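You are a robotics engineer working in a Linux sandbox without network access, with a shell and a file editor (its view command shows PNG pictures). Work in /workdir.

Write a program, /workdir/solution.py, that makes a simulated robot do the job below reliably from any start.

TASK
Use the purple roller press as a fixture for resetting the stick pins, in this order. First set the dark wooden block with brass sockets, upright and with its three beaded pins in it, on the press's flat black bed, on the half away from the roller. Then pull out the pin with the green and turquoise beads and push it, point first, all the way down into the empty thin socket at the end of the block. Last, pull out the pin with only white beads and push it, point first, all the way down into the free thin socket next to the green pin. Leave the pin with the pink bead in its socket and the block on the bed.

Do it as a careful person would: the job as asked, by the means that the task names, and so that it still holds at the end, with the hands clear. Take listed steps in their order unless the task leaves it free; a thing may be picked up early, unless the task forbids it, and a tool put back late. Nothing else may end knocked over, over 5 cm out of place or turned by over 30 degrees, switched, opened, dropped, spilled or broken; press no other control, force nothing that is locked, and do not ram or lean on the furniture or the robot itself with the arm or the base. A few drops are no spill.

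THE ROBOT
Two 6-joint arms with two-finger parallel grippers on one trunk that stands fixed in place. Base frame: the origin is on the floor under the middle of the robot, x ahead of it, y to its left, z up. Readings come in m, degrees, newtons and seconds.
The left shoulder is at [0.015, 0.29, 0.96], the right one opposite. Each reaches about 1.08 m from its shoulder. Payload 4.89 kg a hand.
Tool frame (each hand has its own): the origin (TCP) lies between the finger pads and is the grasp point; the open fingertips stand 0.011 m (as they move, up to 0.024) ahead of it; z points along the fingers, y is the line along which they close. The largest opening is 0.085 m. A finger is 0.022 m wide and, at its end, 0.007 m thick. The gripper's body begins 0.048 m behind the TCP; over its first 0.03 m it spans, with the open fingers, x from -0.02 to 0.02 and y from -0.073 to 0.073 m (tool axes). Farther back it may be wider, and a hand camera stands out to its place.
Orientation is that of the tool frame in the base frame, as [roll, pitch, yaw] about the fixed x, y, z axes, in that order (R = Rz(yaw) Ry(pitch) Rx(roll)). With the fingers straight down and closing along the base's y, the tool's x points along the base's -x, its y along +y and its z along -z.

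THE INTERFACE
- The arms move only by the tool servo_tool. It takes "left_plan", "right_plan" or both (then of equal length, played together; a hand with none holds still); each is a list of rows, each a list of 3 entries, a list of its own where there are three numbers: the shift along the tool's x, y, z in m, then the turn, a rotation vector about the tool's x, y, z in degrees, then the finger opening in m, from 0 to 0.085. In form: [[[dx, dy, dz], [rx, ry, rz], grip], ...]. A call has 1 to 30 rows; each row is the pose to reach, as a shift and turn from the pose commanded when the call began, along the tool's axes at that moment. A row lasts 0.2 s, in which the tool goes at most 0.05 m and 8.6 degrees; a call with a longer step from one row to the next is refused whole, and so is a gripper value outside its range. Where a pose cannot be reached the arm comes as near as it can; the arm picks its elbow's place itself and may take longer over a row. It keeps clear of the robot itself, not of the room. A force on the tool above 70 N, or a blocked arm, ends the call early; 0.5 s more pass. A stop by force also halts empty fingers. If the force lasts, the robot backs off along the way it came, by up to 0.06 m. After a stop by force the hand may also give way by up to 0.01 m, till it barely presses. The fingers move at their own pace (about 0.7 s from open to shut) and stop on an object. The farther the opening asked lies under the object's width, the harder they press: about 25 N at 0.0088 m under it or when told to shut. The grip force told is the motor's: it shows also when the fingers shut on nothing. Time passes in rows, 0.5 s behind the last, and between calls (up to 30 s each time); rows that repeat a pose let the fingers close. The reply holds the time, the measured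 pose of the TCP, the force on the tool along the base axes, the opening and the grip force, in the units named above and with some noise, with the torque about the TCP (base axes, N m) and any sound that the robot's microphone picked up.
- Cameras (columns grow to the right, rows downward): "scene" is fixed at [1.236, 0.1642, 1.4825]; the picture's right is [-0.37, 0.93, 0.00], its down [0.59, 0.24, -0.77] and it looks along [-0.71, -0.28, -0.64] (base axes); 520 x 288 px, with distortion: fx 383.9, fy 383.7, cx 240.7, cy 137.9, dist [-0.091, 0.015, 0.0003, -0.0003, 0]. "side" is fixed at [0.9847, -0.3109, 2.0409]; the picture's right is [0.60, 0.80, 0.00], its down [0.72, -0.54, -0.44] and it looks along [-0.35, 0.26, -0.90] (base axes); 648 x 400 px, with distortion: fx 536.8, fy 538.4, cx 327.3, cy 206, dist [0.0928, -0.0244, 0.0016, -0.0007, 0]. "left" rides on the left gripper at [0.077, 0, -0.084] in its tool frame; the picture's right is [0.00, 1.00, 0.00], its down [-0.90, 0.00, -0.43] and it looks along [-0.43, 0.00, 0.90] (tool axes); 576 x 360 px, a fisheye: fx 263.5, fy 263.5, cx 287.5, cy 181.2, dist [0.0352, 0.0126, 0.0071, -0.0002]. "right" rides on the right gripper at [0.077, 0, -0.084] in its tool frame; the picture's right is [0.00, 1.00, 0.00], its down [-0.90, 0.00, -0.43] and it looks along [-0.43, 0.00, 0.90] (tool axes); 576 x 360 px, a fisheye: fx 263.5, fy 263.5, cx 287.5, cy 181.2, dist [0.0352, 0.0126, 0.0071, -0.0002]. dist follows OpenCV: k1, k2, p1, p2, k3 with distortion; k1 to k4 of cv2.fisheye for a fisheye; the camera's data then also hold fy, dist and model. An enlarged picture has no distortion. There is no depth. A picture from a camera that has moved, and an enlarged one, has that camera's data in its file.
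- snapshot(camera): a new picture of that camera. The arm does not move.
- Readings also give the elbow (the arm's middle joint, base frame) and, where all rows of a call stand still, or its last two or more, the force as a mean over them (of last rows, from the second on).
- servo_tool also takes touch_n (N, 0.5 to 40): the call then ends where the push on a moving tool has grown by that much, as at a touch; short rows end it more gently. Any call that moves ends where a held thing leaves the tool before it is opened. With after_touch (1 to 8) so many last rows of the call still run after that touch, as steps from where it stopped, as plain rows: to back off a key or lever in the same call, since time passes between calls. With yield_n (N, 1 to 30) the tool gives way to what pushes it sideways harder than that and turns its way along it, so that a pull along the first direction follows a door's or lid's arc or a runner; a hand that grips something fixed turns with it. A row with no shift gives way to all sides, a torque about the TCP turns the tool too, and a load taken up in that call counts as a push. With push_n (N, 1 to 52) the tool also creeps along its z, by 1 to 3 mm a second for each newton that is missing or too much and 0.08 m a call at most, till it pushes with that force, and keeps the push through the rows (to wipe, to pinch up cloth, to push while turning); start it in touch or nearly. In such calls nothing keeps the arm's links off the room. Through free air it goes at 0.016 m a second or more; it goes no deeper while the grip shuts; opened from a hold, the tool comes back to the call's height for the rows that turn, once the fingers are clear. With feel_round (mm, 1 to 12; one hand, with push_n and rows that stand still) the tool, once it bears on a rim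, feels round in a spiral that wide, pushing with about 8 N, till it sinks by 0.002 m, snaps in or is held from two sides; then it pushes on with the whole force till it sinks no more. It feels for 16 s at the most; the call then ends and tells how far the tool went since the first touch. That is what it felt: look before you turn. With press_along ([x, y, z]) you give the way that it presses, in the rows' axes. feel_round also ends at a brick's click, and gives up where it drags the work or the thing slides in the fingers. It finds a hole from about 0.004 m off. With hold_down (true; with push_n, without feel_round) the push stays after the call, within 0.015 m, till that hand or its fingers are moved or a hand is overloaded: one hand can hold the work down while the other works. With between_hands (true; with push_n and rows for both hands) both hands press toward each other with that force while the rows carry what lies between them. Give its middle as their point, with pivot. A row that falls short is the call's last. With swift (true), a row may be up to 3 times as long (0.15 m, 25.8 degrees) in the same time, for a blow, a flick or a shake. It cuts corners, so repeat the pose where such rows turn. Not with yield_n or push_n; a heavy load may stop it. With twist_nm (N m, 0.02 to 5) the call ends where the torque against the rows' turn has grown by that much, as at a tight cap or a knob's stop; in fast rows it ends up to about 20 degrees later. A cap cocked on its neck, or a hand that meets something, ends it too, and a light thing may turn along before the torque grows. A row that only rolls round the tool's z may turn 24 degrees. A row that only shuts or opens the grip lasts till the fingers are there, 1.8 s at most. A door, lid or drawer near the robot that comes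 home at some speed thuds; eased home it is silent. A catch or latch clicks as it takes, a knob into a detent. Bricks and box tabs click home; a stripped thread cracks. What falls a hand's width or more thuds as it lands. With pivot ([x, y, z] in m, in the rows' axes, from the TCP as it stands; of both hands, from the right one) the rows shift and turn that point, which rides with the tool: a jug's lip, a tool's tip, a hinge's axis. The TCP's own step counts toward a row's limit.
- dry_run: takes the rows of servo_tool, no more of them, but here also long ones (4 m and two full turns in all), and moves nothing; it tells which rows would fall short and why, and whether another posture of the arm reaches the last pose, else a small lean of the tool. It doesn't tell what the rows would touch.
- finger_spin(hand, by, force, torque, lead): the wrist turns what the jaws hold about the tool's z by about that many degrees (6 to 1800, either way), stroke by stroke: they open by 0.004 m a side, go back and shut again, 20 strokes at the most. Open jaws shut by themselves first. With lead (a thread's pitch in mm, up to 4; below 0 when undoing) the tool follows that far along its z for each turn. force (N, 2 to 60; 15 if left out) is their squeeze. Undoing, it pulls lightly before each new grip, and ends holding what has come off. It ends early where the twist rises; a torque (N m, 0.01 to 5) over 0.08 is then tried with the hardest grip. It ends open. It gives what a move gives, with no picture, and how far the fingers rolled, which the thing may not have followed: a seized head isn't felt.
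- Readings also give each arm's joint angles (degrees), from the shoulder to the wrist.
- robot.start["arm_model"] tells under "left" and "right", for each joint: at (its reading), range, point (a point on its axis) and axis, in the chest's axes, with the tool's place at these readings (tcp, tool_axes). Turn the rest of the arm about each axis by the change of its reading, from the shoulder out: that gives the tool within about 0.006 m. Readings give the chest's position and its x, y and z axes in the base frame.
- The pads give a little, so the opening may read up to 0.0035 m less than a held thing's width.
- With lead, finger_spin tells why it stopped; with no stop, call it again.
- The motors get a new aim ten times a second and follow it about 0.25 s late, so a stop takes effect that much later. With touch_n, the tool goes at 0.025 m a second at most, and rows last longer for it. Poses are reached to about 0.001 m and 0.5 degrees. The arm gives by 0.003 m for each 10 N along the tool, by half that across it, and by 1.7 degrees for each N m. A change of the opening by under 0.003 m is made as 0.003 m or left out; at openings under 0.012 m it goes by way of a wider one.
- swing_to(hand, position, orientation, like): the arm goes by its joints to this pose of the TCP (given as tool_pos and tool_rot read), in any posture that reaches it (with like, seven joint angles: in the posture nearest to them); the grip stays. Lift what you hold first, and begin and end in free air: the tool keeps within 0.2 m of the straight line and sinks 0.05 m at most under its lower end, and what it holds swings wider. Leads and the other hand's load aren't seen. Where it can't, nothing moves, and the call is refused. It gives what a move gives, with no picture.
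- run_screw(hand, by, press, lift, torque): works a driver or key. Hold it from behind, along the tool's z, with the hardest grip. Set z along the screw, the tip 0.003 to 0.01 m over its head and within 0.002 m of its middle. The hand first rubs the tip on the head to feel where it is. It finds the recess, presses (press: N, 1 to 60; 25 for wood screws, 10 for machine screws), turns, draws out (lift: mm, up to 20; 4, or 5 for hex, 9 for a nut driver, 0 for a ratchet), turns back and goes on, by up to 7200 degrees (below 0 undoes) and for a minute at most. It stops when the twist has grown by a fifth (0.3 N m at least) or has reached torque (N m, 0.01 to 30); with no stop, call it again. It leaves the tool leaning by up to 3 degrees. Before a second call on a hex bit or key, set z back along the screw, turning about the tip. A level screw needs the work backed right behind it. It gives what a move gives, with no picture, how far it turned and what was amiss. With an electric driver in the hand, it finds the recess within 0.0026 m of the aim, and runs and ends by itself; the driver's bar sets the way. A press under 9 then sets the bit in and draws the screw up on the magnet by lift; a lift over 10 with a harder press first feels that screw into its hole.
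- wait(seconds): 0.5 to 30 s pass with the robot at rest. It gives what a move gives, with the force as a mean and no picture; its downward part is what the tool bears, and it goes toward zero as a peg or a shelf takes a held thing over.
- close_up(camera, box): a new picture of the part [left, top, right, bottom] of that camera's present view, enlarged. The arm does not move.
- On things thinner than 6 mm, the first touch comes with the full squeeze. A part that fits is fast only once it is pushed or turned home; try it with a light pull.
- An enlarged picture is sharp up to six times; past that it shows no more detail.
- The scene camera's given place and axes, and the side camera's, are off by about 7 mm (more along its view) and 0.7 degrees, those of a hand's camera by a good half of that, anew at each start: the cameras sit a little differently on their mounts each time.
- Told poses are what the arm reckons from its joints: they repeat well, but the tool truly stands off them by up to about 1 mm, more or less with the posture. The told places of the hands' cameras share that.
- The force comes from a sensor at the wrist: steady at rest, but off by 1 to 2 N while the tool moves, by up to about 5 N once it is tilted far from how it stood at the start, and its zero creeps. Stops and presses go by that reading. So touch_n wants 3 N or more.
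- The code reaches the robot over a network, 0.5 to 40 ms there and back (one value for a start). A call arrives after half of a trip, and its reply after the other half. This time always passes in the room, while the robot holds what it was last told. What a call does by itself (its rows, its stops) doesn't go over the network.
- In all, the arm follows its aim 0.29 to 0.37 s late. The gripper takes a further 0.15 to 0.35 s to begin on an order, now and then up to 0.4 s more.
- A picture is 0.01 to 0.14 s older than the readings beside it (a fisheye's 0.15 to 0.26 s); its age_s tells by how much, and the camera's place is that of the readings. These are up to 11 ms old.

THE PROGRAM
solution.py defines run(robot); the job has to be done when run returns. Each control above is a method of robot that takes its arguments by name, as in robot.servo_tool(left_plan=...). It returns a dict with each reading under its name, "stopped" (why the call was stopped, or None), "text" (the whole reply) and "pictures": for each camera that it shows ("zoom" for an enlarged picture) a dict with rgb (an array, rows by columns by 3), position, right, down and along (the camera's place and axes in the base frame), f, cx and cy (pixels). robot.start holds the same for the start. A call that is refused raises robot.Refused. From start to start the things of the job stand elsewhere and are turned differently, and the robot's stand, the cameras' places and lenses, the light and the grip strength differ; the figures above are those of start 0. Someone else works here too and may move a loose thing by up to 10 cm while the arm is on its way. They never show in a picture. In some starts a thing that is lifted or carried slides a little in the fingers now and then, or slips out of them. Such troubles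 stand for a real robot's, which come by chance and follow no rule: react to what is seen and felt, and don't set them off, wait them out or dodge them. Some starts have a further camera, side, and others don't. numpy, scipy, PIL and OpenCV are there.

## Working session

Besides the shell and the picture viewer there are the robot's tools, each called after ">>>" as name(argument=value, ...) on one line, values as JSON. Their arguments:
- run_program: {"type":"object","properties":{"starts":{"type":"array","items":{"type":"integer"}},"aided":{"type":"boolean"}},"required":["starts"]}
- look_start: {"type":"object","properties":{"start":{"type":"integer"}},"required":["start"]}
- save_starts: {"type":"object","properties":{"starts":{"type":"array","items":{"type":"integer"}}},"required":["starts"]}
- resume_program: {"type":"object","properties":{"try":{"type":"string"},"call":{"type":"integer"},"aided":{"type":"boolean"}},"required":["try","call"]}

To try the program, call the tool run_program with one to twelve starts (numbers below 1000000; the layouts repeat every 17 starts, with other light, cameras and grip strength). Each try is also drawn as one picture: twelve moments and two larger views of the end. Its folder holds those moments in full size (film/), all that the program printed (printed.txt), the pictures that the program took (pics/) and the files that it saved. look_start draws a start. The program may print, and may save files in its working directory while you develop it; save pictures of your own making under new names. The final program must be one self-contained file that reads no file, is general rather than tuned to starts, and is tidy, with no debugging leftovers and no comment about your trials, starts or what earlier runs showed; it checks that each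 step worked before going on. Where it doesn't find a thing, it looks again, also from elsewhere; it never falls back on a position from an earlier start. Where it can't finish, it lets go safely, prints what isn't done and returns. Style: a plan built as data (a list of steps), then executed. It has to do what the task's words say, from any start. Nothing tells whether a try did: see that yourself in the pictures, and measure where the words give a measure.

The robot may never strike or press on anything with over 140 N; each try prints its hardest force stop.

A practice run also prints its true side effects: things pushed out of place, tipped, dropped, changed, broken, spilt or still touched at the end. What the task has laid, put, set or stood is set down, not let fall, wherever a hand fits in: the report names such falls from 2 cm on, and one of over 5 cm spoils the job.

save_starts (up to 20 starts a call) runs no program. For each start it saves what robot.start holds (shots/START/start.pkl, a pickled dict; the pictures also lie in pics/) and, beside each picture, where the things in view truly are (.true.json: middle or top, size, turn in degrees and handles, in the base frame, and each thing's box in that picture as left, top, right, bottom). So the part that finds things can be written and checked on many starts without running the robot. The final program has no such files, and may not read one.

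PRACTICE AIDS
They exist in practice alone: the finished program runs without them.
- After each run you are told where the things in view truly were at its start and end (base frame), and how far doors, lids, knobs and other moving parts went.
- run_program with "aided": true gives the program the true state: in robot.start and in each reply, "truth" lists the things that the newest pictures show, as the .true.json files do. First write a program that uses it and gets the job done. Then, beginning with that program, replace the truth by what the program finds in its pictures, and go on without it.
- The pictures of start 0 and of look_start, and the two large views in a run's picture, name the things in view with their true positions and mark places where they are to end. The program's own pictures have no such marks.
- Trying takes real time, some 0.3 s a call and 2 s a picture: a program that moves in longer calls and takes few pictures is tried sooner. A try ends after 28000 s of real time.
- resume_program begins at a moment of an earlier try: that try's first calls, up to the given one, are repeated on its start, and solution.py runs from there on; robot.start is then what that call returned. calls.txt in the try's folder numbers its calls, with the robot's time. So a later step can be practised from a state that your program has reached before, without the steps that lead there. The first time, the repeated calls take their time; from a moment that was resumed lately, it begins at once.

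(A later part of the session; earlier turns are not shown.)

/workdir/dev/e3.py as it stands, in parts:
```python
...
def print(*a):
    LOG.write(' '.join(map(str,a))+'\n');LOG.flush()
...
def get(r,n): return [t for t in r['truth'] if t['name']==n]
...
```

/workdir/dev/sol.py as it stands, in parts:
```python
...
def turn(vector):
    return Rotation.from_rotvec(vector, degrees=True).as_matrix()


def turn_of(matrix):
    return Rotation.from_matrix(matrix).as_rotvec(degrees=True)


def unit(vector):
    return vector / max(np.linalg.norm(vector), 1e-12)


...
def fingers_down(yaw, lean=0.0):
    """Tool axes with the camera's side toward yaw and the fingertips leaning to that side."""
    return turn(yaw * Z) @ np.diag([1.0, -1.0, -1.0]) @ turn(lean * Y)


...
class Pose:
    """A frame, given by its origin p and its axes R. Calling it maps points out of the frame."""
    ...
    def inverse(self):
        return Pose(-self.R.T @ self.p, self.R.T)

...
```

```bash
cd /workdir && cat src/c_pins.py dev/base.py dev/e2.py dev/e3.py
```

```text
# ---------------------------------------------------------------- the pins

COLOURS = ("green", "pink", "white")


def bead_colours(colours):
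    """How well each colour fits the bead of each pin, in the order of COLOURS."""
    colours = colours + 8
    red, green, blue = np.moveaxis(colours, -1, 0)
    return np.stack([
        ramp(np.minimum(green, blue) / red, 1.15, 1.35),
        ramp(blue / green, 1.0, 1.1) * ramp(red / green, 1.25, 1.4) * ramp(red / blue, 1.0, 1.15),
        ramp(colours.min(-1) / colours.max(-1), 0.58, 0.7) * ramp(green, 100, 130)
        * ramp(green / red, 1.2, 1.1) * ramp(np.minimum(red, blue) / green, 1.15, 1.07)], -1)


def head_scores(sighting, socket):
    """For each way that a pin may lean in this socket and each colour, how well its beads are seen there."""
    view, stand = sighting.view, sighting.stand
    foot = socket.mouth * [1, 1, 0]
    middle = stand(foot + (BEAD_HEIGHT + PEARL_HEIGHT) / 2 * Z)
    camera = view.camera()
    points = grid(middle, 0.019, 0.0005, camera.R[:, 0], camera.R[:, 1])
    fits = bead_colours(blur(view.colours(points), 0.7)).reshape(-1, 3) * view.frames(points).reshape(-1, 1)
    rays = (points - camera.p).reshape(-1, 3)
    rays /= np.linalg.norm(rays, axis=1, keepdims=True)
    leans = grid(0 * Z, 0.1, 0.0167).reshape(-1, 3)
    leans = leans[np.linalg.norm(leans, axis=1) < 0.105]

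    def outside(height, radius):
        centres = stand(foot + height * Z + leans * (height - 0.026)) - camera.p
        return np.sqrt(np.maximum((centres ** 2).sum(1)[:, None] - (centres @ rays.T) ** 2, 0)) - radius

    def mean(mask):
        return mask @ fits / np.maximum(mask.sum(1, keepdims=True), 1)

    pearl, bead = outside(PEARL_HEIGHT, PEARL_RADIUS), outside(BEAD_HEIGHT, BEAD_RADIUS)
    halo = np.abs(np.minimum(pearl, bead) - 0.0012) < 0.0006
    return (np.minimum(mean(pearl < -0.0005)[:, 2:], mean((bead < -0.0003) & (pearl > 0.0002)))
            - 0.7 * mean(halo))


def tell_pins(sightings):
    """The colour of the pin that stands all the way down in each thin socket, or None."""
    pins = []
    for socket in THIN:
        scores = np.mean([head_scores(sighting, socket) for sighting in sightings], axis=0).max(0)
        pins.append(COLOURS[scores.argmax()] if scores.max() > 0.35 else None)
    return pins


def shaft_plane(sighting, pin, length, play):
    """The plane through the camera and a held pin's shaft, as (point, normal, score) in the stand's frame.

    pin is the guess (origin at its point, z along it), length the stretch of the shaft to look at, and
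    play how far the bead may lie beside the guess."""
    step = 0.0001
    eye = sighting.stand.inverse()(sighting.view.camera().p)
    along = pin.R[:, 2]
    aside = unit(np.cross(along, eye - pin.p))
    heights, offsets = np.arange(*length, 0.0004), np.arange(-300, 301) * step
    points = sighting.stand(pin.p + heights[:, None, None] * along + offsets[None, :, None] * aside)
    shade = np.log(blur(sighting.view.colours(points), 1.0) + 25)
    radius = round(SHAFT_RADIUS / step)
    left, right = (np.roll(blur(shade, 1.2), way * (radius + 5), 1) for way in (1, -1))
    stands_out = np.mean([np.minimum(*(np.linalg.norm(np.roll(shade, shift, 1) - side, axis=-1) for side in (left, right)))
                          for shift in range(-radius, radius + 1)], axis=0)
    stands_out = np.tanh(np.maximum(stands_out - 0.3 * np.linalg.norm(left - right, axis=-1), 0) / 0.25)
    stands_out = np.float32(stands_out * sighting.view.frames(points))

    bead = BEAD_HEIGHT - POINT_HEIGHT
    at_bead, slopes = offsets[np.abs(offsets) <= play], np.arange(-0.33, 0.33, 0.002)
    rows = np.float32(np.arange(len(heights))[:, None] + 0 * at_bead)
    scores = np.array([
        cv2.remap(stands_out, np.float32((at_bead + slope * (heights[:, None] - bead) - offsets[0]) / step),
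                  rows, cv2.INTER_LINEAR).mean(0) for slope in slopes])
    top = np.unravel_index(scores.argmax(), scores.shape)
    labels = cv2.connectedComponents(np.uint8(scores > 0.8 * scores[top]))[1]
    weight = (scores - 0.8 * scores[top] + 1e-9) * (labels == labels[top])
    slope, offset = np.average(slopes, weights=weight.sum(1)), np.average(at_bead, weights=weight.sum(0))
    normal = unit(np.cross(along + slope * aside, pin.p + bead * along + offset * aside - eye))
    return eye, normal, float(scores[top])


def cross_planes(planes, pin):
    """The pin on the line in which two planes meet, with its bead as near as may be to the guess's."""
    bead = BEAD_HEIGHT - POINT_HEIGHT
    normals = np.array([normal for _, normal, _ in planes])
    along = unit(np.cross(*normals))
    along *= np.sign(along @ pin.R[:, 2])
    shift = np.linalg.pinv(normals) @ [normal @ (eye - pin(bead * Z)) for eye, normal, _ in planes]
    return Pose(pin(bead * Z) + shift - bead * along, turn(swing(pin.R[:, 2], along)) @ pin.R)


import numpy as np, cv2, pickle, time
from scipy.spatial.transform import Rotation as Rot
UP=np.array([0,0,1.])
def turn(v): return Rot.from_rotvec(v,degrees=True).as_matrix()
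def rotvec(R): return Rot.from_matrix(R).as_rotvec(degrees=True)
def heading(a): return np.array([np.cos(np.radians(a)),np.sin(np.radians(a)),0])
def wrap(a): return (a+180)%360-180
def down(yaw,lean=0):
    return turn([0,0,yaw])@np.diag([1.,-1,-1])@turn([0,lean,0])
def split(R):
    ax=np.cross(-UP,R[:,2]); s=np.linalg.norm(ax)
    sw=ax/max(s,1e-9)*np.degrees(np.arctan2(s,-R[2,2]))
    F=turn(-sw)@R
    return np.degrees(np.arctan2(F[1,0],F[0,0])),F.T@sw
class Hand:
    def __init__(s,robot,name):
        s.robot=robot; s.name=name; s.last=robot.start
        s.grip=min(0.085,robot.start[name+'_finger_gap'])
        s.base=np.array(robot.start['arm_model'][name]['point'][0])
    def rd(s,k): return np.array(s.last[s.name+'_'+k])
    @property
    def p(s): return s.rd('tool_pos')
    @property
    def R(s): return Rot.from_euler('xyz',s.rd('tool_rot'),degrees=True).as_matrix()
    def unwrap(s,p,yaw):
        d=p-s.base; mid=180+np.degrees(np.arctan2(d[1],d[0])+np.sign(s.base[1])*np.arcsin(0.134/np.hypot(d[0],d[1])))
        return mid+wrap(yaw-mid)
    def move(s,p=None,R=None,grip=None,step=0.04,ang=7,hold=2,**kw):
        p=s.p if p is None else np.array(p,float); R=s.R if R is None else R
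        if grip is not None: s.grip=grip
        while True:
            p0,R0=s.p,s.R
            y0,t0=split(R0);y1,t1=split(R); y0=s.unwrap(p0,y0);y1=s.unwrap(p,y1)
            n=max(1,int(np.ceil(max(np.linalg.norm(p-p0)/step,np.hypot(y1-y0,np.linalg.norm(t1-t0))/ang))))
            m=min(n,30-hold)
            rows=[[(R0.T@(p-p0)*i/n).tolist(),rotvec(R0.T@down(y0+(y1-y0)*i/n)@turn(t0+(t1-t0)*i/n)).tolist(),float(s.grip)] for i in range(1,m+1)]
            if abs(y1-y0)*m/n>160: m=m//2; rows=rows[:m]
            rows+=[rows[-1]]*hold
            s.last=s.robot.servo_tool(**{s.name+'_plan':rows},**kw)
            extra=[l for l in s.last['text'].split('\n') if not l.startswith(('left','right','chest','time'))]
            print(s.last['time_s'],s.name,s.p,s.rd('tool_rot'),'F',s.rd('contact_force'),'M',s.rd('moment'),'gap',s.rd('finger_gap'),s.rd('gripper_force'),s.last['stopped'] or '',extra or '')
            show(s.last,'')
            if s.last['stopped'] or m==n: return s.last
    def zoom(s,X,half):
        r=s.R.T@(np.array(X)-s.p)-[0.077,0,-0.084]
        q=np.array([[0,1,0],[-0.903,0,-0.43],[-0.43,0,0.903]])@r
        th=np.arctan2(np.hypot(q[0],q[1]),q[2]);td=th*(1+0.0352*th**2+0.0126*th**4)
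        c=np.array([287.5,181.2])+263.5*td*q[:2]/np.hypot(q[0],q[1])
        h=max(48,263.5*np.arctan(half/np.linalg.norm(q)))
        c=np.clip(c,[h,h],[576-h,360-h])
        return s.robot.close_up(camera=s.name,box=[int(c[0]-h),int(c[1]-h),int(c[0]+h),int(c[1]+h)])
LOG=open('log.txt','w')
def print(*a):
    LOG.write(' '.join(map(str,a))+'\n');LOG.flush()
def show(r,tag):
    print('##',tag,[(t['name'][:6],t['centre'],t['yaw'],t['tilt']) for t in r['truth'] if t['name'] in('stick pin stand','beaded stick pin')])
def get(r,n): return [t for t in r['truth'] if t['name']==n]
def run(robot):
    H=Hand(robot,'right');L=Hand(robot,'left')
    bed=get(robot.start,'bed of the roller press')[0]
    goal=np.array(bed['top'])+0.036*heading(225)
    L.move([L.p[0],L.p[1],1.12]); L.move([goal[0],goal[1]+0.32,1.12],down(100,-25))
    st=get(robot.start,'stick pin stand')[0]
    for k in range(3):
        c=np.array(st['centre'])-0.02*UP; yaw=st['yaw']
        g=c+0.040*heading(yaw)+0.024*UP
        R=down(yaw+180,17)
        mid=np.degrees(np.arctan2(g[1]+0.42,g[0]-0.06))-10
        if abs(wrap(yaw+180-mid))<16: R=down(yaw,-17)
        H.move(g+0.12*UP,R,grip=0.07)
        r=H.zoom(c,0.12); show(r,'above'); s2=get(r,'stick pin stand')[0]
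        if np.linalg.norm(np.array(s2['centre'])-st['centre'])<0.002: break
        st=s2
    H.move(g+0.03*UP); H.move(g,step=0.005,touch_n=6)
    H.move(grip=0.0,hold=3); show(H.zoom(c,0.08),'gripped')
    H.move(H.p+0.045*UP,step=0.01); show(H.last,'lifted')
    T=turn([0,0,-45-yaw]); g2=goal+T@(g-c)
    stg=goal+0.19*heading(-45);stg[2]=c[2]+0.045;H.move(stg+g-c,step=0.02);show(H.last,'staged');H.move(stg+T@(g-c),T@R,ang=6);show(H.last,'turned');H.move(H.p+0.022*UP);H.move(g2+0.015*UP,T@R,step=0.02,ang=6); show(L.zoom(goal,0.12),'over bed')
    if H.rd('finger_gap')<0.04: return
    H.move(g2-0.004*UP,step=0.002,touch_n=4,hold=0)
    H.move(grip=0.07,hold=3); H.move(H.p+0.12*UP)
    tgt=goal+0.06*UP+0.02*heading(-45)
    RL=down(105,-25); cam=tgt+0.24*heading(105)+0.18*UP
    L.move(cam-RL@[0.077,0,-0.084],RL)
    r=L.zoom(goal,0.1); show(r,'placed')
    for a,b in [(0.015,0.045),(-0.045,0.015)]:
        st=get(r,'stick pin stand')[0]; c=np.array(st['centre'])-0.02*UP; u=heading(st['yaw']); v=heading(st['yaw']+90)
        A=c+a*u+0.014*v;B=c+b*u+0.014*v
        H.move(A+0.13*UP,down(190),grip=0.022)
        H.move(A+0.088*UP,step=0.01)
        H.zoom(A+0.06*UP,0.035)
        H.move(grip=0.0,hold=4); show(L.zoom(A+0.06*UP,0.05),'pin gripped')
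        H.move(H.p+0.034*UP,step=0.005); 
        H.move(H.p+0.06*UP*(a<0),step=0.01)
        H.move(H.p+B-A,step=0.01)
        H.move(B+0.122*UP,step=0.01)
        show(L.zoom(B+0.07*UP,0.05),'pin over');H.zoom(B+0.075*UP,0.035)
        H.move(B+0.085*UP,step=0.002,touch_n=3,hold=0)
        show(L.zoom(B+0.07*UP,0.05),'pin in')
        H.move(grip=0.022,hold=3);H.move(B+0.14*UP,step=0.01)
        r=L.zoom(goal+0.04*UP,0.1); show(r,'done')
LOG=open('log.txt','w')
def print(*a):
    LOG.write(' '.join(map(str,a))+'\n');LOG.flush()
def show(*a): pass
def get(r,n): return [t for t in r['truth'] if t['name']==n]
def run(robot):
    H=Hand(robot,'right');L=Hand(robot,'left')
    bed=get(robot.start,'bed of the roller press')[0]
    goal=np.array(bed['top'])+0.034*heading(225)
    out=[]
    L.move([L.p[0],L.p[1],1.12]); out.append(robot.snapshot(camera='left'))
    H.move([0.74,-0.2,1.1]); out.append(robot.snapshot(camera='right'))
    L.move([goal[0]-0.05,goal[1]+0.25,1.12],down(110,-25)); out.append(L.zoom(goal,0.16))
    st=get(robot.start,'stick pin stand')[0]; c=np.array(st['centre'])+0.02*UP
    out.append(H.zoom(c,0.1))
    def look(X,yaw,lean,dist,half=0.075):
        R=down(yaw,lean); d=R@turn([0,-14,0])@UP
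        H.move(X-dist*d-R@[0.077,0,-0.084],R); out.append(H.zoom(X,half))
    look(c,180,0,0.2);look(c,110,15,0.2);look(c,180,-25,0.2);look(c,250,-20,0.2);look(c,290,20,0.2);look(c,250,0,0.3)
    look(goal,225,0,0.3,0.15)
    H.move(goal+0.13*UP,down(190),grip=0.0,hold=4)
    p0=H.p;R0=H.R;cmd=np.zeros(3)
    rng=np.random.default_rng(0)
    seq=[[0,0,0]]*3+[[0.0005,0,0]]*4+[[-0.0005,0,0]]*4+[[0,0.0005,0]]*4+[[0,-0.0005,0]]*4+[[0,0,0.004]]*4+[[0,0,-0.016],[0,0,0.016],[0,0,-0.016],[0.02,0.02,0],[-0.02,-0.02,0],[0,0,0.002],[0,0,0.014]]
    for d in seq:
        H.last=robot.servo_tool(right_plan=[[d,[0,0,0],0.0]]*3); cmd+=d
        print(d,np.round(1000*(R0.T@(H.p-p0)-cmd),2),np.round(rotvec(R0.T@H.R),2))
    print(robot.dry_run(right_plan=[[[0,0,0.01],[0,0,0],0.0],[[-0.6,0,0.01],[0,0,0],0.0]]))
    print(robot.dry_run(right_plan=[[[0,0,0.01],[0,0,0],0.0]])['text'])
    pickle.dump(out,open('out.pkl','wb'))
```

```bash
cd /workdir && ls runs/005_start1 runs/005_start1/film runs/005_start1/pics; cat runs/005_start1/log.txt | cut -c1-260 | head -70; cat dev/util.py; cat dev/t3.py
```

```text
runs/005_start1:
calls.txt
film
film.png
log.txt
pics
printed.txt
solution.py

runs/005_start1/film:
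00_0s.png
01_10s.png
02_16s.png
03_28s.png
04_35s.png
05_41s.png
06_48s.png
07_57s.png
08_63s.png
09_77s.png
10_83s.png
11_85s.png

runs/005_start1/pics:
000_left.json
000_left.png
000_right.json
000_right.png
000_scene.json
000_scene.png
000_side.json
000_side.png
005_zoom.json
005_zoom.png
010_zoom.json
010_zoom.png
018_zoom.json
018_zoom.png
024_zoom.json
024_zoom.png
028_zoom.json
028_zoom.png
030_zoom.json
030_zoom.png
036_zoom.json
036_zoom.png
037_zoom.json
037_zoom.png
040_zoom.json
040_zoom.png
043_zoom.json
043_zoom.png
047_zoom.json
047_zoom.png
049_zoom.json
049_zoom.png
056_zoom.json
056_zoom.png
057_zoom.json
057_zoom.png
059_zoom.json
059_zoom.png
063_zoom.json
063_zoom.png
1.3 left [0.5604 0.01   1.1202] [-1.800e+02  1.000e-01 -1.799e+02] F [0.5 0.  0.2] M [ 0.01  0.07 -0.02] gap 0.0851 0.0  
##  [('stick ', [0.782, -0.319, 0.78], -151.0, 0), ('beaded', [0.777, -0.34, 0.812], -151.0, 3), ('beaded', [0.829, -0.311, 0.812], -151.0, 3), ('beaded', [0.803, -0.325, 0.812], -151.0, 2)]
4.7 left [0.6389 0.4319 1.1191] [180.   25.1 100.1] F [ 1.7 -0.9  0.1] M [ 0.1   0.2  -0.07] gap 0.0851 0.1  
##  [('stick ', [0.782, -0.319, 0.78], -151.0, 0), ('beaded', [0.777, -0.34, 0.812], -151.0, 3), ('beaded', [0.829, -0.311, 0.812], -151.0, 3), ('beaded', [0.803, -0.325, 0.812], -151.0, 2)]
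10.2 right [ 0.7469 -0.3394  0.9041] [-179.9  -16.8   28.9] F [-0.3 -0.2 -0.5] M [ 0.04 -0.04  0.01] gap 0.0703 0.0  
##  [('stick ', [0.782, -0.319, 0.78], -151.0, 0), ('beaded', [0.777, -0.34, 0.812], -151.0, 3), ('beaded', [0.829, -0.311, 0.812], -151.0, 3), ('beaded', [0.803, -0.325, 0.812], -151.0, 2)]
## above [('stick ', [0.782, -0.319, 0.78], -151.0, 0), ('beaded', [0.777, -0.34, 0.812], -151.0, 3), ('beaded', [0.829, -0.311, 0.812], -151.0, 3), ('beaded', [0.803, -0.325, 0.812], -151.0, 2)]
11.9 right [ 0.7472 -0.338   0.8137] [-179.9  -16.8   28.9] F [-0.3 -0.8 -0.4] M [ 0.13 -0.04  0.02] gap 0.0703 0.0  
##  [('stick ', [0.782, -0.319, 0.78], -151.0, 0), ('beaded', [0.777, -0.34, 0.812], -151.0, 3), ('beaded', [0.829, -0.311, 0.812], -151.0, 3), ('beaded', [0.803, -0.325, 0.812], -151.0, 2)]
14.1 right [ 0.7472 -0.3381  0.7844] [-179.9  -16.8   28.9] F [ 0.  -0.2  0.2] M [0.04 0.02 0.02] gap 0.0703 0.0  
##  [('stick ', [0.782, -0.319, 0.78], -151.0, 0), ('beaded', [0.777, -0.34, 0.812], -151.0, 3), ('beaded', [0.829, -0.311, 0.812], -151.0, 3), ('beaded', [0.803, -0.325, 0.812], -151.0, 2)]
16.0 right [ 0.7472 -0.3382  0.7847] [-179.9  -16.8   28.9] F [ 0.1 -0.3 -0.1] M [0.06 0.02 0.02] gap 0.0522 41.1  
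##  [('stick ', [0.782, -0.318, 0.78], -151.0, 0), ('beaded', [0.777, -0.34, 0.812], -152.0, 5), ('beaded', [0.83, -0.309, 0.812], -151.0, 3), ('beaded', [0.8, -0.324, 0.812], -151.0, 2)]
## gripped [('stick ', [0.782, -0.318, 0.78], -151.0, 0), ('beaded', [0.777, -0.34, 0.812], -152.0, 5), ('beaded', [0.83, -0.309, 0.812], -151.0, 3), ('beaded', [0.8, -0.324, 0.812], -151.0, 2)]
18.0 right [ 0.747  -0.3381  0.829 ] [-179.9  -16.7   28.9] F [-0.1  0.1 -2.4] M [ 0.03 -0.01 -0.02] gap 0.0522 42.0  
##  [('stick ', [0.782, -0.318, 0.824], -151.0, 0), ('beaded', [0.777, -0.34, 0.856], -152.0, 5), ('beaded', [0.83, -0.31, 0.856], -151.0, 3), ('beaded', [0.8, -0.324, 0.856], -151.0, 2)]
## lifted [('stick ', [0.782, -0.318, 0.824], -151.0, 0), ('beaded', [0.777, -0.34, 0.856], -152.0, 5), ('beaded', [0.83, -0.31, 0.856], -151.0, 3), ('beaded', [0.8, -0.324, 0.856], -151.0, 2)]
22.1 right [ 0.7376 -0.0421  0.8293] [-179.8  -17.1   28.9] F [-0.2 -0.3 -1.7] M [0.05 0.02 0.  ] gap 0.0522 41.3  
##  [('stick ', [0.772, -0.022, 0.825], -151.0, 0), ('beaded', [0.767, -0.044, 0.857], -152.0, 5), ('beaded', [0.82, -0.012, 0.857], -152.0, 3), ('beaded', [0.79, -0.027, 0.857], -151.0, 3)]
## staged [('stick ', [0.772, -0.022, 0.825], -151.0, 0), ('beaded', [0.767, -0.044, 0.857], -152.0, 5), ('beaded', [0.82, -0.012, 0.857], -152.0, 3), ('beaded', [0.79, -0.027, 0.857], -151.0, 3)]
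26.7 right [ 0.8013 -0.0516  0.8295] [-179.5  -16.8  134.7] F [ 1.   0.8 -1.9] M [-0.12  0.13  0.02] gap 0.0522 41.3  
##  [('stick ', [0.772, -0.023, 0.825], -46.0, 0), ('beaded', [0.795, -0.022, 0.857], -46.0, 6), ('beaded', [0.749, 0.021, 0.857], -47.0, 5), ('beaded', [0.773, -0.003, 0.857], -46.0, 5)]
## turned [('stick ', [0.772, -0.023, 0.825], -46.0, 0), ('beaded', [0.795, -0.022, 0.857], -46.0, 6), ('beaded', [0.749, 0.021, 0.857], -47.0, 5), ('beaded', [0.773, -0.003, 0.857], -46.0, 5)]
28.0 right [ 0.8012 -0.0519  0.8511] [-179.9  -17.1  134.8] F [ 1.1  0.6 -1.7] M [-0.08  0.14  0.03] gap 0.0522 40.6  
##  [('stick ', [0.772, -0.022, 0.847], -46.0, 0), ('beaded', [0.795, -0.022, 0.879], -46.0, 5), ('beaded', [0.749, 0.021, 0.88], -47.0, 5), ('beaded', [0.773, -0.004, 0.879], -46.0, 5)]
31.0 right [0.667  0.083  0.8505] [-179.9  -16.9  135.2] F [ 1.2  0.4 -2.1] M [-0.05  0.16  0.04] gap 0.0522 41.1  
##  [('stick ', [0.637, 0.112, 0.842], -45.0, 5), ('beaded', [0.656, 0.116, 0.876], -45.0, 8), ('beaded', [0.612, 0.157, 0.871], -46.0, 10), ('beaded', [0.633, 0.136, 0.873], -45.0, 10)]
## over bed [('stick ', [0.637, 0.112, 0.842], -45.0, 5), ('beaded', [0.656, 0.116, 0.876], -45.0, 8), ('beaded', [0.612, 0.157, 0.87], -46.0, 10), ('beaded', [0.633, 0.136, 0.873], -45.0, 10)]
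32.8 right [0.667  0.083  0.8441] [180.  -17.3 135.3] F [ 0.7  1.  -1.2] M [-0.08  0.1   0.03] gap 0.0522 41.2 stopped in row 6 (right hand): the force on the tool changed by as much as was asked; the commanded pose now lies on the row's line, as far along as 
##  [('stick ', [0.637, 0.112, 0.837], -45.0, 4), ('beaded', [0.656, 0.116, 0.87], -45.0, 8), ('beaded', [0.612, 0.157, 0.865], -46.0, 9), ('beaded', [0.633, 0.136, 0.867], -45.0, 9)]
34.6 right [0.667  0.0831 0.8441] [-179.8  -16.8  135.2] F [ 1.1  1.6 -0.4] M [-0.19  0.17  0.07] gap 0.07 0.1  
##  [('stick ', [0.638, 0.111, 0.832], -45.0, 0), ('beaded', [0.659, 0.109, 0.864], -41.0, 4), ('beaded', [0.617, 0.151, 0.864], -46.0, 5), ('beaded', [0.639, 0.13, 0.864], -45.0, 5)]
36.3 right [0.6665 0.0831 0.9644] [-179.8  -16.8  135.2] F [ 1.5  0.9 -1.3] M [-0.08  0.24  0.05] gap 0.07 0.1  
##  [('stick ', [0.638, 0.111, 0.832], -45.0, 0), ('beaded', [0.659, 0.109, 0.864], -41.0, 4), ('beaded', [0.617, 0.151, 0.864], -46.0, 5), ('beaded', [0.639, 0.13, 0.864], -45.0, 5)]
38.5 left [0.618  0.2274 1.0085] [-179.8   25.2  105.1] F [ 1.3 -0.1  0.1] M [ 0.01  0.15 -0.04] gap 0.0851 0.1  
##  [('stick ', [0.638, 0.111, 0.832], -45.0, 0), ('beaded', [0.659, 0.109, 0.864], -41.0, 4), ('beaded', [0.617, 0.151, 0.864], -46.0, 5), ('beaded', [0.639, 0.13, 0.864], -45.0, 5)]
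## placed [('stick ', [0.638, 0.111, 0.832], -45.0, 0), ('beaded', [0.659, 0.109, 0.864], -41.0, 4), ('beaded', [0.617, 0.151, 0.864], -46.0, 5), ('beaded', [0.639, 0.13, 0.864], -45.0, 5)]
41.4 right [0.6583 0.1105 0.9423] [ 1.799e+02  1.000e-01 -1.701e+02] F [-0.6  0.2 -0.5] M [-0.03 -0.09 -0.01] gap 0.022 0.1  
##  [('stick ', [0.638, 0.111, 0.832], -45.0, 0), ('beaded', [0.659, 0.109, 0.864], -41.0, 4), ('beaded', [0.617, 0.151, 0.864], -46.0, 5), ('beaded', [0.639, 0.13, 0.864], -45.0, 5)]
43.5 right [0.6586 0.1099 0.8998] [ 1.799e+02  1.000e-01 -1.701e+02] F [ 0.  -0.1 -0.4] M [ 0.02  0.   -0.01] gap 0.022 0.1  
##  [('stick ', [0.638, 0.111, 0.832], -45.0, 0), ('beaded', [0.659, 0.109, 0.864], -41.0, 4), ('beaded', [0.617, 0.151, 0.864], -46.0, 5), ('beaded', [0.635, 0.131, 0.864], -46.0, 5)]
45.7 right [0.6585 0.1099 0.8999] [ 1.799e+02  1.000e-01 -1.701e+02] F [-0.1  0.1 -0.4] M [ 0.   -0.02 -0.01] gap 0.0091 41.6  
##  [('stick ', [0.638, 0.111, 0.832], -45.0, 0), ('beaded', [0.659, 0.111, 0.864], -41.0, 2), ('beaded', [0.617, 0.151, 0.864], -46.0, 5), ('beaded', [0.635, 0.131, 0.864], -46.0, 5)]
## pin gripped [('stick ', [0.638, 0.111, 0.832], -45.0, 0), ('beaded', [0.659, 0.111, 0.864], -41.0, 2), ('beaded', [0.617, 0.151, 0.864], -46.0, 5), ('beaded', [0.635, 0.131, 0.864], -46.0, 5)]
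48.2 right [0.6587 0.1099 0.9338] [ 1.799e+02  1.000e-01 -1.701e+02] F [ 0.4 -1.  -0.6] M [ 0.14  0.05 -0.02] gap 0.0091 41.9  
##  [('stick ', [0.638, 0.111, 0.832], -45.0, 0), ('beaded', [0.659, 0.111, 0.898], -41.0, 2), ('beaded', [0.617, 0.151, 0.864], -46.0, 5), ('beaded', [0.635, 0.131, 0.864], -46.0, 5)]
49.5 right [0.6587 0.1098 0.9338] [ 1.799e+02  1.000e-01 -1.701e+02] F [ 0.2 -0.9 -0.6] M [ 0.13  0.03 -0.01] gap 0.0091 42.2  
##  [('stick ', [0.638, 0.111, 0.832], -45.0, 0), ('beaded', [0.659, 0.111, 0.898], -41.0, 2), ('beaded', [0.617, 0.151, 0.864], -46.0, 5), ('beaded', [0.635, 0.131, 0.864], -46.0, 5)]
51.1 right [0.6794 0.089  0.9339] [ 1.799e+02  1.000e-01 -1.701e+02] F [-0.2  0.3 -0.9] M [-0.05 -0.03 -0.01] gap 0.0091 41.4  
##  [('stick ', [0.638, 0.111, 0.832], -45.0, 0), ('beaded', [0.68, 0.09, 0.898], -41.0, 1), ('beaded', [0.617, 0.151, 0.864], -46.0, 5), ('beaded', [0.635, 0.131, 0.864], -46.0, 5)]
52.3 right [0.6803 0.0893 0.9338] [ 1.799e+02  1.000e-01 -1.701e+02] F [-0.2 -0.6 -0.9] M [ 0.1  -0.02  0.  ] gap 0.0091 42.1  
##  [('stick ', [0.638, 0.111, 0.832], -45.0, 0), ('beaded', [0.68, 0.09, 0.898], -42.0, 1), ('beaded', [0.617, 0.151, 0.864], -46.0, 5), ('beaded', [0.635, 0.131, 0.864], -46.0, 5)]
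## pin over [('stick ', [0.638, 0.111, 0.832], -45.0, 0), ('beaded', [0.68, 0.09, 0.898], -42.0, 1), ('beaded', [0.617, 0.151, 0.864], -46.0, 5), ('beaded', [0.635, 0.131, 0.864], -46.0, 5)]
56.9 right [0.6797 0.0886 0.8999] [ 1.799e+02  1.000e-01 -1.701e+02] F [-0.2 -0.6  0.6] M [ 0.05 -0.08  0.01] gap 0.0091 42.1 stopped in row 19 (right hand): the force on the tool changed by as much as was asked; the commanded pose now lies on the row's line, 
##  [('stick ', [0.638, 0.111, 0.832], -45.0, 0), ('beaded', [0.68, 0.09, 0.864], -42.0, 1), ('beaded', [0.617, 0.151, 0.864], -46.0, 5), ('beaded', [0.635, 0.131, 0.864], -46.0, 5)]
## pin in [('stick ', [0.638, 0.111, 0.832], -45.0, 0), ('beaded', [0.68, 0.09, 0.864], -42.0, 1), ('beaded', [0.617, 0.151, 0.864], -46.0, 5), ('beaded', [0.635, 0.131, 0.864], -46.0, 5)]
58.8 right [0.6797 0.0886 0.8999] [ 1.799e+02  1.000e-01 -1.701e+02] F [-0.4 -0.4  0. ] M [ 0.06 -0.06  0.02] gap 0.0224 0.0  
##  [('stick ', [0.638, 0.111, 0.832], -45.0, 0), ('beaded', [0.682, 0.089, 0.864], -42.0, 5), ('beaded', [0.617, 0.151, 0.864], -46.0, 5), ('beaded', [0.635, 0.131, 0.864], -46.0, 5)]
61.0 right [0.6796 0.0894 0.952 ] [ 1.799e+02  1.000e-01 -1.701e+02] F [-0.4 -0.7 -0.4] M [ 0.08 -0.07  0.  ] gap 0.0224 0.0  
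##  [('stick ', [0.638, 0.111, 0.832], -45.0, 0), ('beaded', [0.682, 0.089, 0.864], -42.0, 5), ('beaded', [0.617, 0.151, 0.864], -46.0, 5), ('beaded', [0.635, 0.131, 0.864], -46.0, 5)]
## done [('stick ', [0.638, 0.111, 0.832], -45.0, 0), ('beaded', [0.682, 0.089, 0.864], -42.0, 5), ('beaded', [0.617, 0.151, 0.864], -46.0, 5), ('beaded', [0.635, 0.131, 0.864], -46.0, 5)]
62.7 right [0.6162 0.153  0.942 ] [ 1.799e+02  1.000e-01 -1.701e+02] F [ 0.7 -0.6 -0.6] M [0.08 0.08 0.  ] gap 0.0224 0.0  
##  [('stick ', [0.638, 0.111, 0.832], -45.0, 0), ('beaded', [0.682, 0.089, 0.864], -42.0, 5), ('beaded', [0.617, 0.151, 0.864], -46.0, 5), ('beaded', [0.635, 0.131, 0.864], -46.0, 5)]
64.7 right [0.6163 0.1524 0.8998] [ 1.799e+02  1.000e-01 -1.701e+02] F [-0.3  0.  -0.5] M [-0.01 -0.03  0.01] gap 0.0224 0.0  
##  [('stick ', [0.638, 0.111, 0.832], -45.0, 0), ('beaded', [0.682, 0.089, 0.864], -42.0, 5), ('beaded', [0.617, 0.151, 0.864], -46.0, 5), ('beaded', [0.635, 0.131, 0.864], -46.0, 5)]
67.0 right [0.6163 0.1524 0.8999] [ 1.799e+02  1.000e-01 -1.701e+02] F [-0.2  0.  -0.6] M [ 0.01 -0.02  0.01] gap 0.0091 42.3  
##  [('stick ', [0.638, 0.111, 0.832], -45.0, 0), ('beaded', [0.682, 0.089, 0.864], -42.0, 5), ('beaded', [0.617, 0.154, 0.864], -46.0, 3), ('beaded', [0.635, 0.131, 0.864], -46.0, 5)]
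## pin gripped [('stick ', [0.638, 0.111, 0.832], -45.0, 0), ('beaded', [0.682, 0.089, 0.864], -42.0, 5), ('beaded', [0.617, 0.154, 0.864], -46.0, 3), ('beaded', [0.635, 0.131, 0.864], -46.0, 5)]
69.5 right [0.616  0.1525 0.9335] [ 1.799e+02  1.000e-01 -1.701e+02] F [-1.  -0.1 -0.3] M [ 0.01 -0.13 -0.01] gap 0.0091 41.8  
##  [('stick ', [0.638, 0.111, 0.832], -45.0, 0), ('beaded', [0.682, 0.089, 0.864], -42.0, 5), ('beaded', [0.617, 0.153, 0.898], -41.0, 3), ('beaded', [0.635, 0.131, 0.864], -46.0, 5)]
import re,json,glob,pickle,time,sys
from sol import *
np.set_printoptions(precision=2,suppress=True,linewidth=170)
def logposes(d):
    P=[]
    for l in open(d+'/log.txt'):
        m=re.match(r'[\d.]+ (left|right) \[(.*?)\] \[(.*?)\]',l)
        if m: P.append((m[1],Pose(np.array(m[2].split(),float),Rotation.from_euler('xyz',np.array(m[3].split(),float),degrees=True).as_matrix())))
    return P
def toolfor(P,pic):
    return min(P,key=lambda q:np.linalg.norm(q[1](LENS)-pic['position']))
def loadpic(f):
    p=json.load(open(f[:-4]+'.json')); p={k:(np.array(v) if isinstance(v,list) else v) for k,v in p.items()}; p['rgb']=cv2.imread(f)[:,:,::-1]; return p
import sys,ast; sys.path.insert(0,'dev')
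from util import *
tiles=[]
for d in sorted(glob.glob('runs/00[45]_*')):
    PP=logposes(d); fs=sorted(glob.glob(d+'/pics/*zoom.png'))
    l=[l for l in open(d+'/log.txt') if l.startswith('## placed')][0]; t=ast.literal_eval(l[l.index('['):])[0]
    guess=Pose(np.array(t[1])-0.02*Z,turn(t[2]*Z))
    def S(i,least=3):
        pic=loadpic(fs[i]);h,tool=toolfor(PP,pic);v=View(pic,tool,np.zeros(6))
        c=[fit_stand(v,guess.shifted([a,b,0]),least=least) for a in(0,-.004,.004) for b in (0,-.004,.004)]
        c=[x for x in c if x]
        return max(c,key=lambda s:len(s.sockets)) if c else Sighting(v,guess,[],[])
    o=d[9:]+' '
    for i in (3,9,15):
        s=S(i,5); sc=np.array([head_scores(s,so).max(0) for so in THIN]); o+=f'{len(s.sockets)}:'+' '.join(f'{"gpw"[x.argmax()]}{x.max():.2f}' for x in sc)+' | '
    for i,j in ((6,7),(12,13)):
        a,b=S(i),S(j)
        pin=Pose(guess.inverse()(b.view.tool.p-0.074*Z))
        pl=[shaft_plane(a,pin,(0.004,0.04),0.008),shaft_plane(b,Pose(b.stand.inverse()(b.view.tool.p-0.074*Z)),(0.004,0.048),0.005)]
        q=cross_planes(pl,pin); o+=f'{len(a.sockets)}{len(b.sockets)} {pl[0][2]:.2f} {pl[1][2]:.2f} {q.p*1000} {q.tilt:.1f} | '
        for s,p in zip((a,b),pl):
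            im=s.view.rgb[:,:,::-1].astype(np.uint8).copy()
            for z in np.arange(0,0.05,0.004):
                for w in(-1,1): cv2.circle(im,tuple(np.int32(16*s.view.project(s.stand(q(z*Z)+w*0.0016*p[1])))),16,(0,255,0),-1,cv2.LINE_AA,4)
            c=np.int32(s.view.project(s.stand(q(0.02*Z)))); tiles.append(cv2.getRectSubPix(im,(100,330),(float(c[0]),float(c[1]))))
    print(o)
cv2.imwrite('view/a.png',np.vstack([np.hstack(tiles[0::2]),np.hstack(tiles[1::2])]))
```

View /workdir/start0/pics/000_side.png

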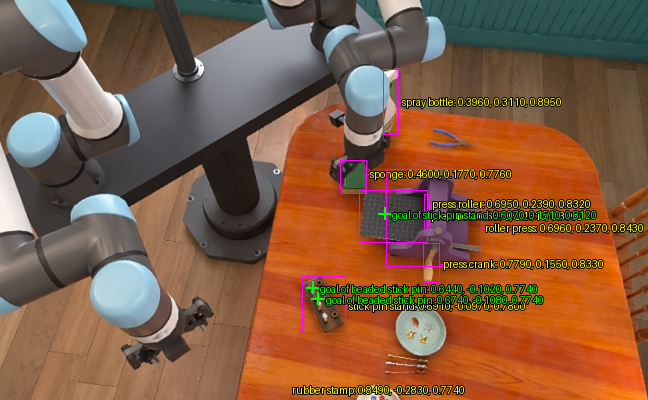

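```bash
cd /workdir && cat > dev/reach.py <<'EOF'
import sys; sys.path.insert(0,'dev')
from util import *
def fk(m,q):
    T=Pose([0,0,0])
    for at,pt,ax,a in zip(m['at'],m['point'],m['axis'],q):
        R=turn(np.array(ax)*(a-at)); T=T@Pose(np.array(pt)-R@pt,R)
    return T@Pose(m['tcp'],np.array(m['tool_axes']).T)
def ik(m,goal,q0):
    lo,hi=np.array(m['range']).T
    f=lambda q:(lambda T:np.r_[(T.p-goal.p)*1000,turn_of(T.R.T@goal.R)*3])(fk(m,q))
    r=least_squares(f,np.clip(q0,lo+1e-4,hi+1e-3-1e-4),bounds=(lo,hi+1e-3)); return r.x,np.linalg.norm(r.fun)
if __name__=='__main__':
  for s in list(range(17))+list(range(117,137)):
    st=pickle.load(open(f'shots/{s}/start.pkl','rb')); m=st['arm_model']['right']
    if s==0: print(m)
    tr={}
    for f in glob.glob(f'shots/{s}/**/*.true.json',recursive=True):
        j=json.load(open(f)); j=j if isinstance(j,list) else j.get('things',j)
        for t in j: tr[t['name']]=t
    t=tr.get('stick pin stand'); b=tr.get('bed of the roller press')
    if not t: print(s,'none'); continue
    S=Pose(np.array(t['centre'])-0.02*Z,turn(t['yaw']*Z)); o=''
    for lean in (18,):
        g=Pose(S([0.038,0,0.024])-[0,0,0.96],fingers_down(S.yaw+180,lean))
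        best=min((ik(m,g,np.r_[m['at'][:6],w]) for w in(-120,0,120)),key=lambda x:x[1]); o+=f' {best[0].round(0)} {best[1]:.1f}'
    P=Pose(np.array(b['top'])-0.078*unit(X+Y),turn(45*Z)) if b else None
    print(s,S.p,round(S.yaw),P.inverse()(S.p)[:2] if P else '',o, np.array(st['left_tool_pos']),np.array(st['right_tool_pos']))
EOF
cat src/*.py > dev/sol.py; python3 dev/reach.py
```

```text
{'at': [-9.79, 13.74, 0.0, 82.39, 96.11, 90.0, -9.79], 'range': [[-170.0, 170.0], [-95.0, 112.0], [0.0, 0.0], [2.0, 164.0], [-66.0, 273.0], [-170.0, 170.0], [-175.0, 175.0]], 'point': [[0.06, -0.42, 0.0], [0.0835, -0.284, 0.0], [0.0835, -0.284, 0.0], [0.1606, -0.4303, 0.4128], [0.5447, -0.4965, 0.371], [0.5663, -0.3714, 0.371], [0.6648, -0.3884, 0.271]], 'axis': [[0.0, 0.0, 1.0], [0.17, 0.9854, 0.0], [0.0, 0.0, 0.0], [0.17, 0.9854, 0.0], [-0.17, -0.9854, 0.0], [-0.9854, 0.17, 0.0002], [-0.0003, 0.0, -1.0]], 'slides': [False, False, False, False, False, False, False], 'tcp': [0.6648, -0.3884, 0.1289], 'tool_axes': [[-1.0, 0.0001, 0.0003], [0.0001, 1.0, 0.0], [-0.0003, 0.0, -1.0]]}
0 [ 0.69 -0.1   0.76] 169 [-0.07 -0.23]  [  21.   39.    0.  102.  156.   99. -149.] 0.0 [0.55 0.11 1.  ] [ 0.66 -0.39  1.09]
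1 [ 0.78 -0.32  0.76] -151 [-0.16 -0.41]  [ -8.  39.   0. 102. 155.  79. 144.] 0.0 [0.56 0.01 1.09] [ 0.5  -0.52  1.  ]
2 [ 0.92 -0.25  0.76] 137 [-0.02 -0.46]  [   8.   58.    0.   61.  131.  104. -130.] 0.0 [0.58 0.14 1.  ] [ 0.65 -0.43  1.07]
3 [ 0.77 -0.12  0.76] -110 [-0.03 -0.26]  [  5.  44.   0.  89. 140.  74. 116.] 0.0 [0.53 0.18 1.08] [ 0.58 -0.38  1.07]
4 [ 0.71 -0.17  0.76] 76 [-0.06 -0.25]  [ 18.  49.   0.  73. 112. 105. -57.] 0.0 [0.6  0.14 1.07] [ 0.5  -0.42  1.04]
5 [ 0.81 -0.26  0.76] -21 [-0.1  -0.33]  [-1. 64.  0. 42. 88. 84. 19.] 0.0 [0.55 0.1  1.03] [ 0.54 -0.38  1.05]
6 [ 0.88 -0.26  0.76] 100 [-0.05 -0.38]  [ 10.  61.   0.  51. 113. 108. -90.] 0.0 [0.56 0.08 1.08] [ 0.65 -0.42  1.03]
7 [0.69 0.   0.76] -122 [-0.04 -0.17]  [ 18.  42.   0.  95. 151.  79. 141.] 0.0 [0.63 0.29 1.01] [ 0.64 -0.31  1.1 ]
8 [ 0.74 -0.21  0.76] 95 [-0.07 -0.25]  [ 15.  47.   0.  79. 123. 108. -79.] 0.0 [0.56 0.04 1.06] [ 0.57 -0.39  1.03]
9 [ 0.67 -0.15  0.76] 145 [-0.07 -0.26]  [  20.   37.    0.  103.  151.  105. -126.] 0.0 [0.54 0.14 1.05] [ 0.65 -0.28  1.05]
10 [ 0.84 -0.19  0.76] 152 [-0.03 -0.35]  [  12.   49.    0.   80.  143.  102. -141.] 0.0 [0.64 0.08 1.  ] [ 0.51 -0.33  1.  ]
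11 [ 0.82 -0.28  0.76] -34 [-0.1  -0.36]  [-4. 63.  0. 43. 91. 81. 29.] 0.1 [0.55 0.09 1.04] [ 0.44 -0.42  1.03]
12 [ 0.75 -0.19  0.76] -55 [-0.09 -0.25]  [ -0.  50.   0.  72. 111.  75.  54.] 0.0 [0.56 0.06 1.06] [ 0.61 -0.35  1.08]
13 [ 0.78 -0.14  0.76] 146 [-0.09 -0.33]  [  18.   46.    0.   85.  143.  104. -129.] 0.0 [0.53 0.18 1.01] [ 0.57 -0.31  1.1 ]
14 [ 0.75 -0.25  0.76] 106 [-0.13 -0.29]  [ 12.  45.   0.  84. 130. 108. -94.] 0.0 [0.55 0.09 1.05] [ 0.49 -0.35  1.04]
15 [ 0.67 -0.1   0.76] -29 [-0.14 -0.22]  [ 10.  47.   0.  75. 108.  79.  38.] 0.0 [0.52 0.21 1.04] [ 0.56 -0.3   1.04]
16 [ 0.8  -0.26  0.76] 108 [-0.15 -0.38]  [ 11.  50.   0.  75. 127. 108. -98.] 0.0 [0.56 0.04 1.07] [ 0.62 -0.44  1.04]
117 [ 0.67 -0.1   0.76] -29 [-0.14 -0.22]  [ 10.  47.   0.  75. 108.  79.  38.] 0.0 [0.65 0.23 1.05] [ 0.57 -0.25  1.04]
118 [ 0.8  -0.26  0.76] 108 [-0.15 -0.38]  [ 11.  50.   0.  75. 127. 108. -98.] 0.0 [0.56 0.02 1.07] [ 0.56 -0.41  1.07]
119 [ 0.69 -0.1   0.76] 170 [-0.07 -0.23]  [  21.   39.    0.  102.  157.   99. -150.] 0.0 [0.54 0.16 1.02] [ 0.56 -0.34  1.02]
120 [ 0.78 -0.32  0.76] -151 [-0.16 -0.41]  [ -8.  39.   0. 102. 155.  79. 144.] 0.0 [0.56 0.08 1.03] [ 0.56 -0.47  1.05]
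121 [ 0.92 -0.25  0.76] 137 [-0.02 -0.46]  [   8.   58.    0.   61.  131.  104. -130.] 0.0 [0.6  0.12 1.01] [ 0.57 -0.36  1.02]
122 [ 0.77 -0.12  0.76] -110 [-0.03 -0.26]  [  5.  44.   0.  89. 140.  74. 116.] 0.0 [0.54 0.17 1.04] [ 0.61 -0.41  1.07]
123 [ 0.71 -0.17  0.76] 76 [-0.06 -0.25]  [ 18.  49.   0.  73. 112. 105. -57.] 0.0 [0.54 0.16 1.07] [ 0.64 -0.35  1.03]
124 [ 0.81 -0.26  0.76] -21 [-0.1  -0.33]  [-1. 64.  0. 42. 89. 84. 19.] 0.0 [0.55 0.09 1.05] [ 0.57 -0.52  1.06]
125 [ 0.88 -0.26  0.76] 100 [-0.05 -0.38]  [ 10.  61.   0.  52. 113. 108. -90.] 0.0 [0.55 0.09 1.08] [ 0.47 -0.38  1.09]
126 [0.69 0.   0.76] -122 [-0.04 -0.17]  [ 18.  42.   0.  95. 151.  79. 141.] 0.0 [0.71 0.36 1.01] [ 0.63 -0.2   1.1 ]
127 [ 0.74 -0.21  0.76] 95 [-0.07 -0.25]  [ 15.  47.   0.  79. 123. 108. -79.] 0.0 [0.54 0.13 1.01] [ 0.53 -0.33  1.  ]
128 [ 0.67 -0.15  0.76] 145 [-0.07 -0.26]  [  20.   37.    0.  103.  151.  105. -126.] 0.0 [0.63 0.12 1.03] [ 0.65 -0.28  1.03]
129 [ 0.84 -0.19  0.76] 152 [-0.03 -0.35]  [  12.   49.    0.   80.  143.  102. -141.] 0.0 [0.58 0.17 1.07] [ 0.5 -0.4  1.1]
130 [ 0.82 -0.28  0.76] -34 [-0.1  -0.36]  [-4. 63.  0. 43. 91. 81. 29.] 0.0 [0.56 0.07 1.04] [ 0.62 -0.47  1.08]
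131 [ 0.75 -0.19  0.76] -55 [-0.09 -0.25]  [ -0.  50.   0.  72. 111.  75.  54.] 0.0 [0.62 0.14 1.08] [ 0.53 -0.31  1.08]
132 [ 0.78 -0.14  0.76] 146 [-0.09 -0.33]  [  18.   46.    0.   85.  143.  104. -129.] 0.0 [0.53 0.17 1.09] [ 0.53 -0.35  1.01]
133 [ 0.75 -0.25  0.76] 106 [-0.13 -0.29]  [ 12.  45.   0.  84. 130. 108. -94.] 0.0 [0.64 0.09 1.02] [ 0.63 -0.51  1.06]
134 [ 0.67 -0.1   0.76] -29 [-0.14 -0.22]  [ 10.  47.   0.  75. 108.  79.  38.] 0.0 [0.62 0.15 1.07] [ 0.6  -0.24  1.07]
135 [ 0.8  -0.26  0.76] 108 [-0.15 -0.38]  [ 11.  50.   0.  75. 127. 108. -98.] 0.0 [0.55 0.13 1.  ] [ 0.5  -0.32  1.01]
136 [ 0.69 -0.1   0.76] 170 [-0.07 -0.23]  [  21.   39.    0.  102.  157.   99. -150.] 0.0 [0.55 0.11 1.04] [ 0.64 -0.42  1.03]
```

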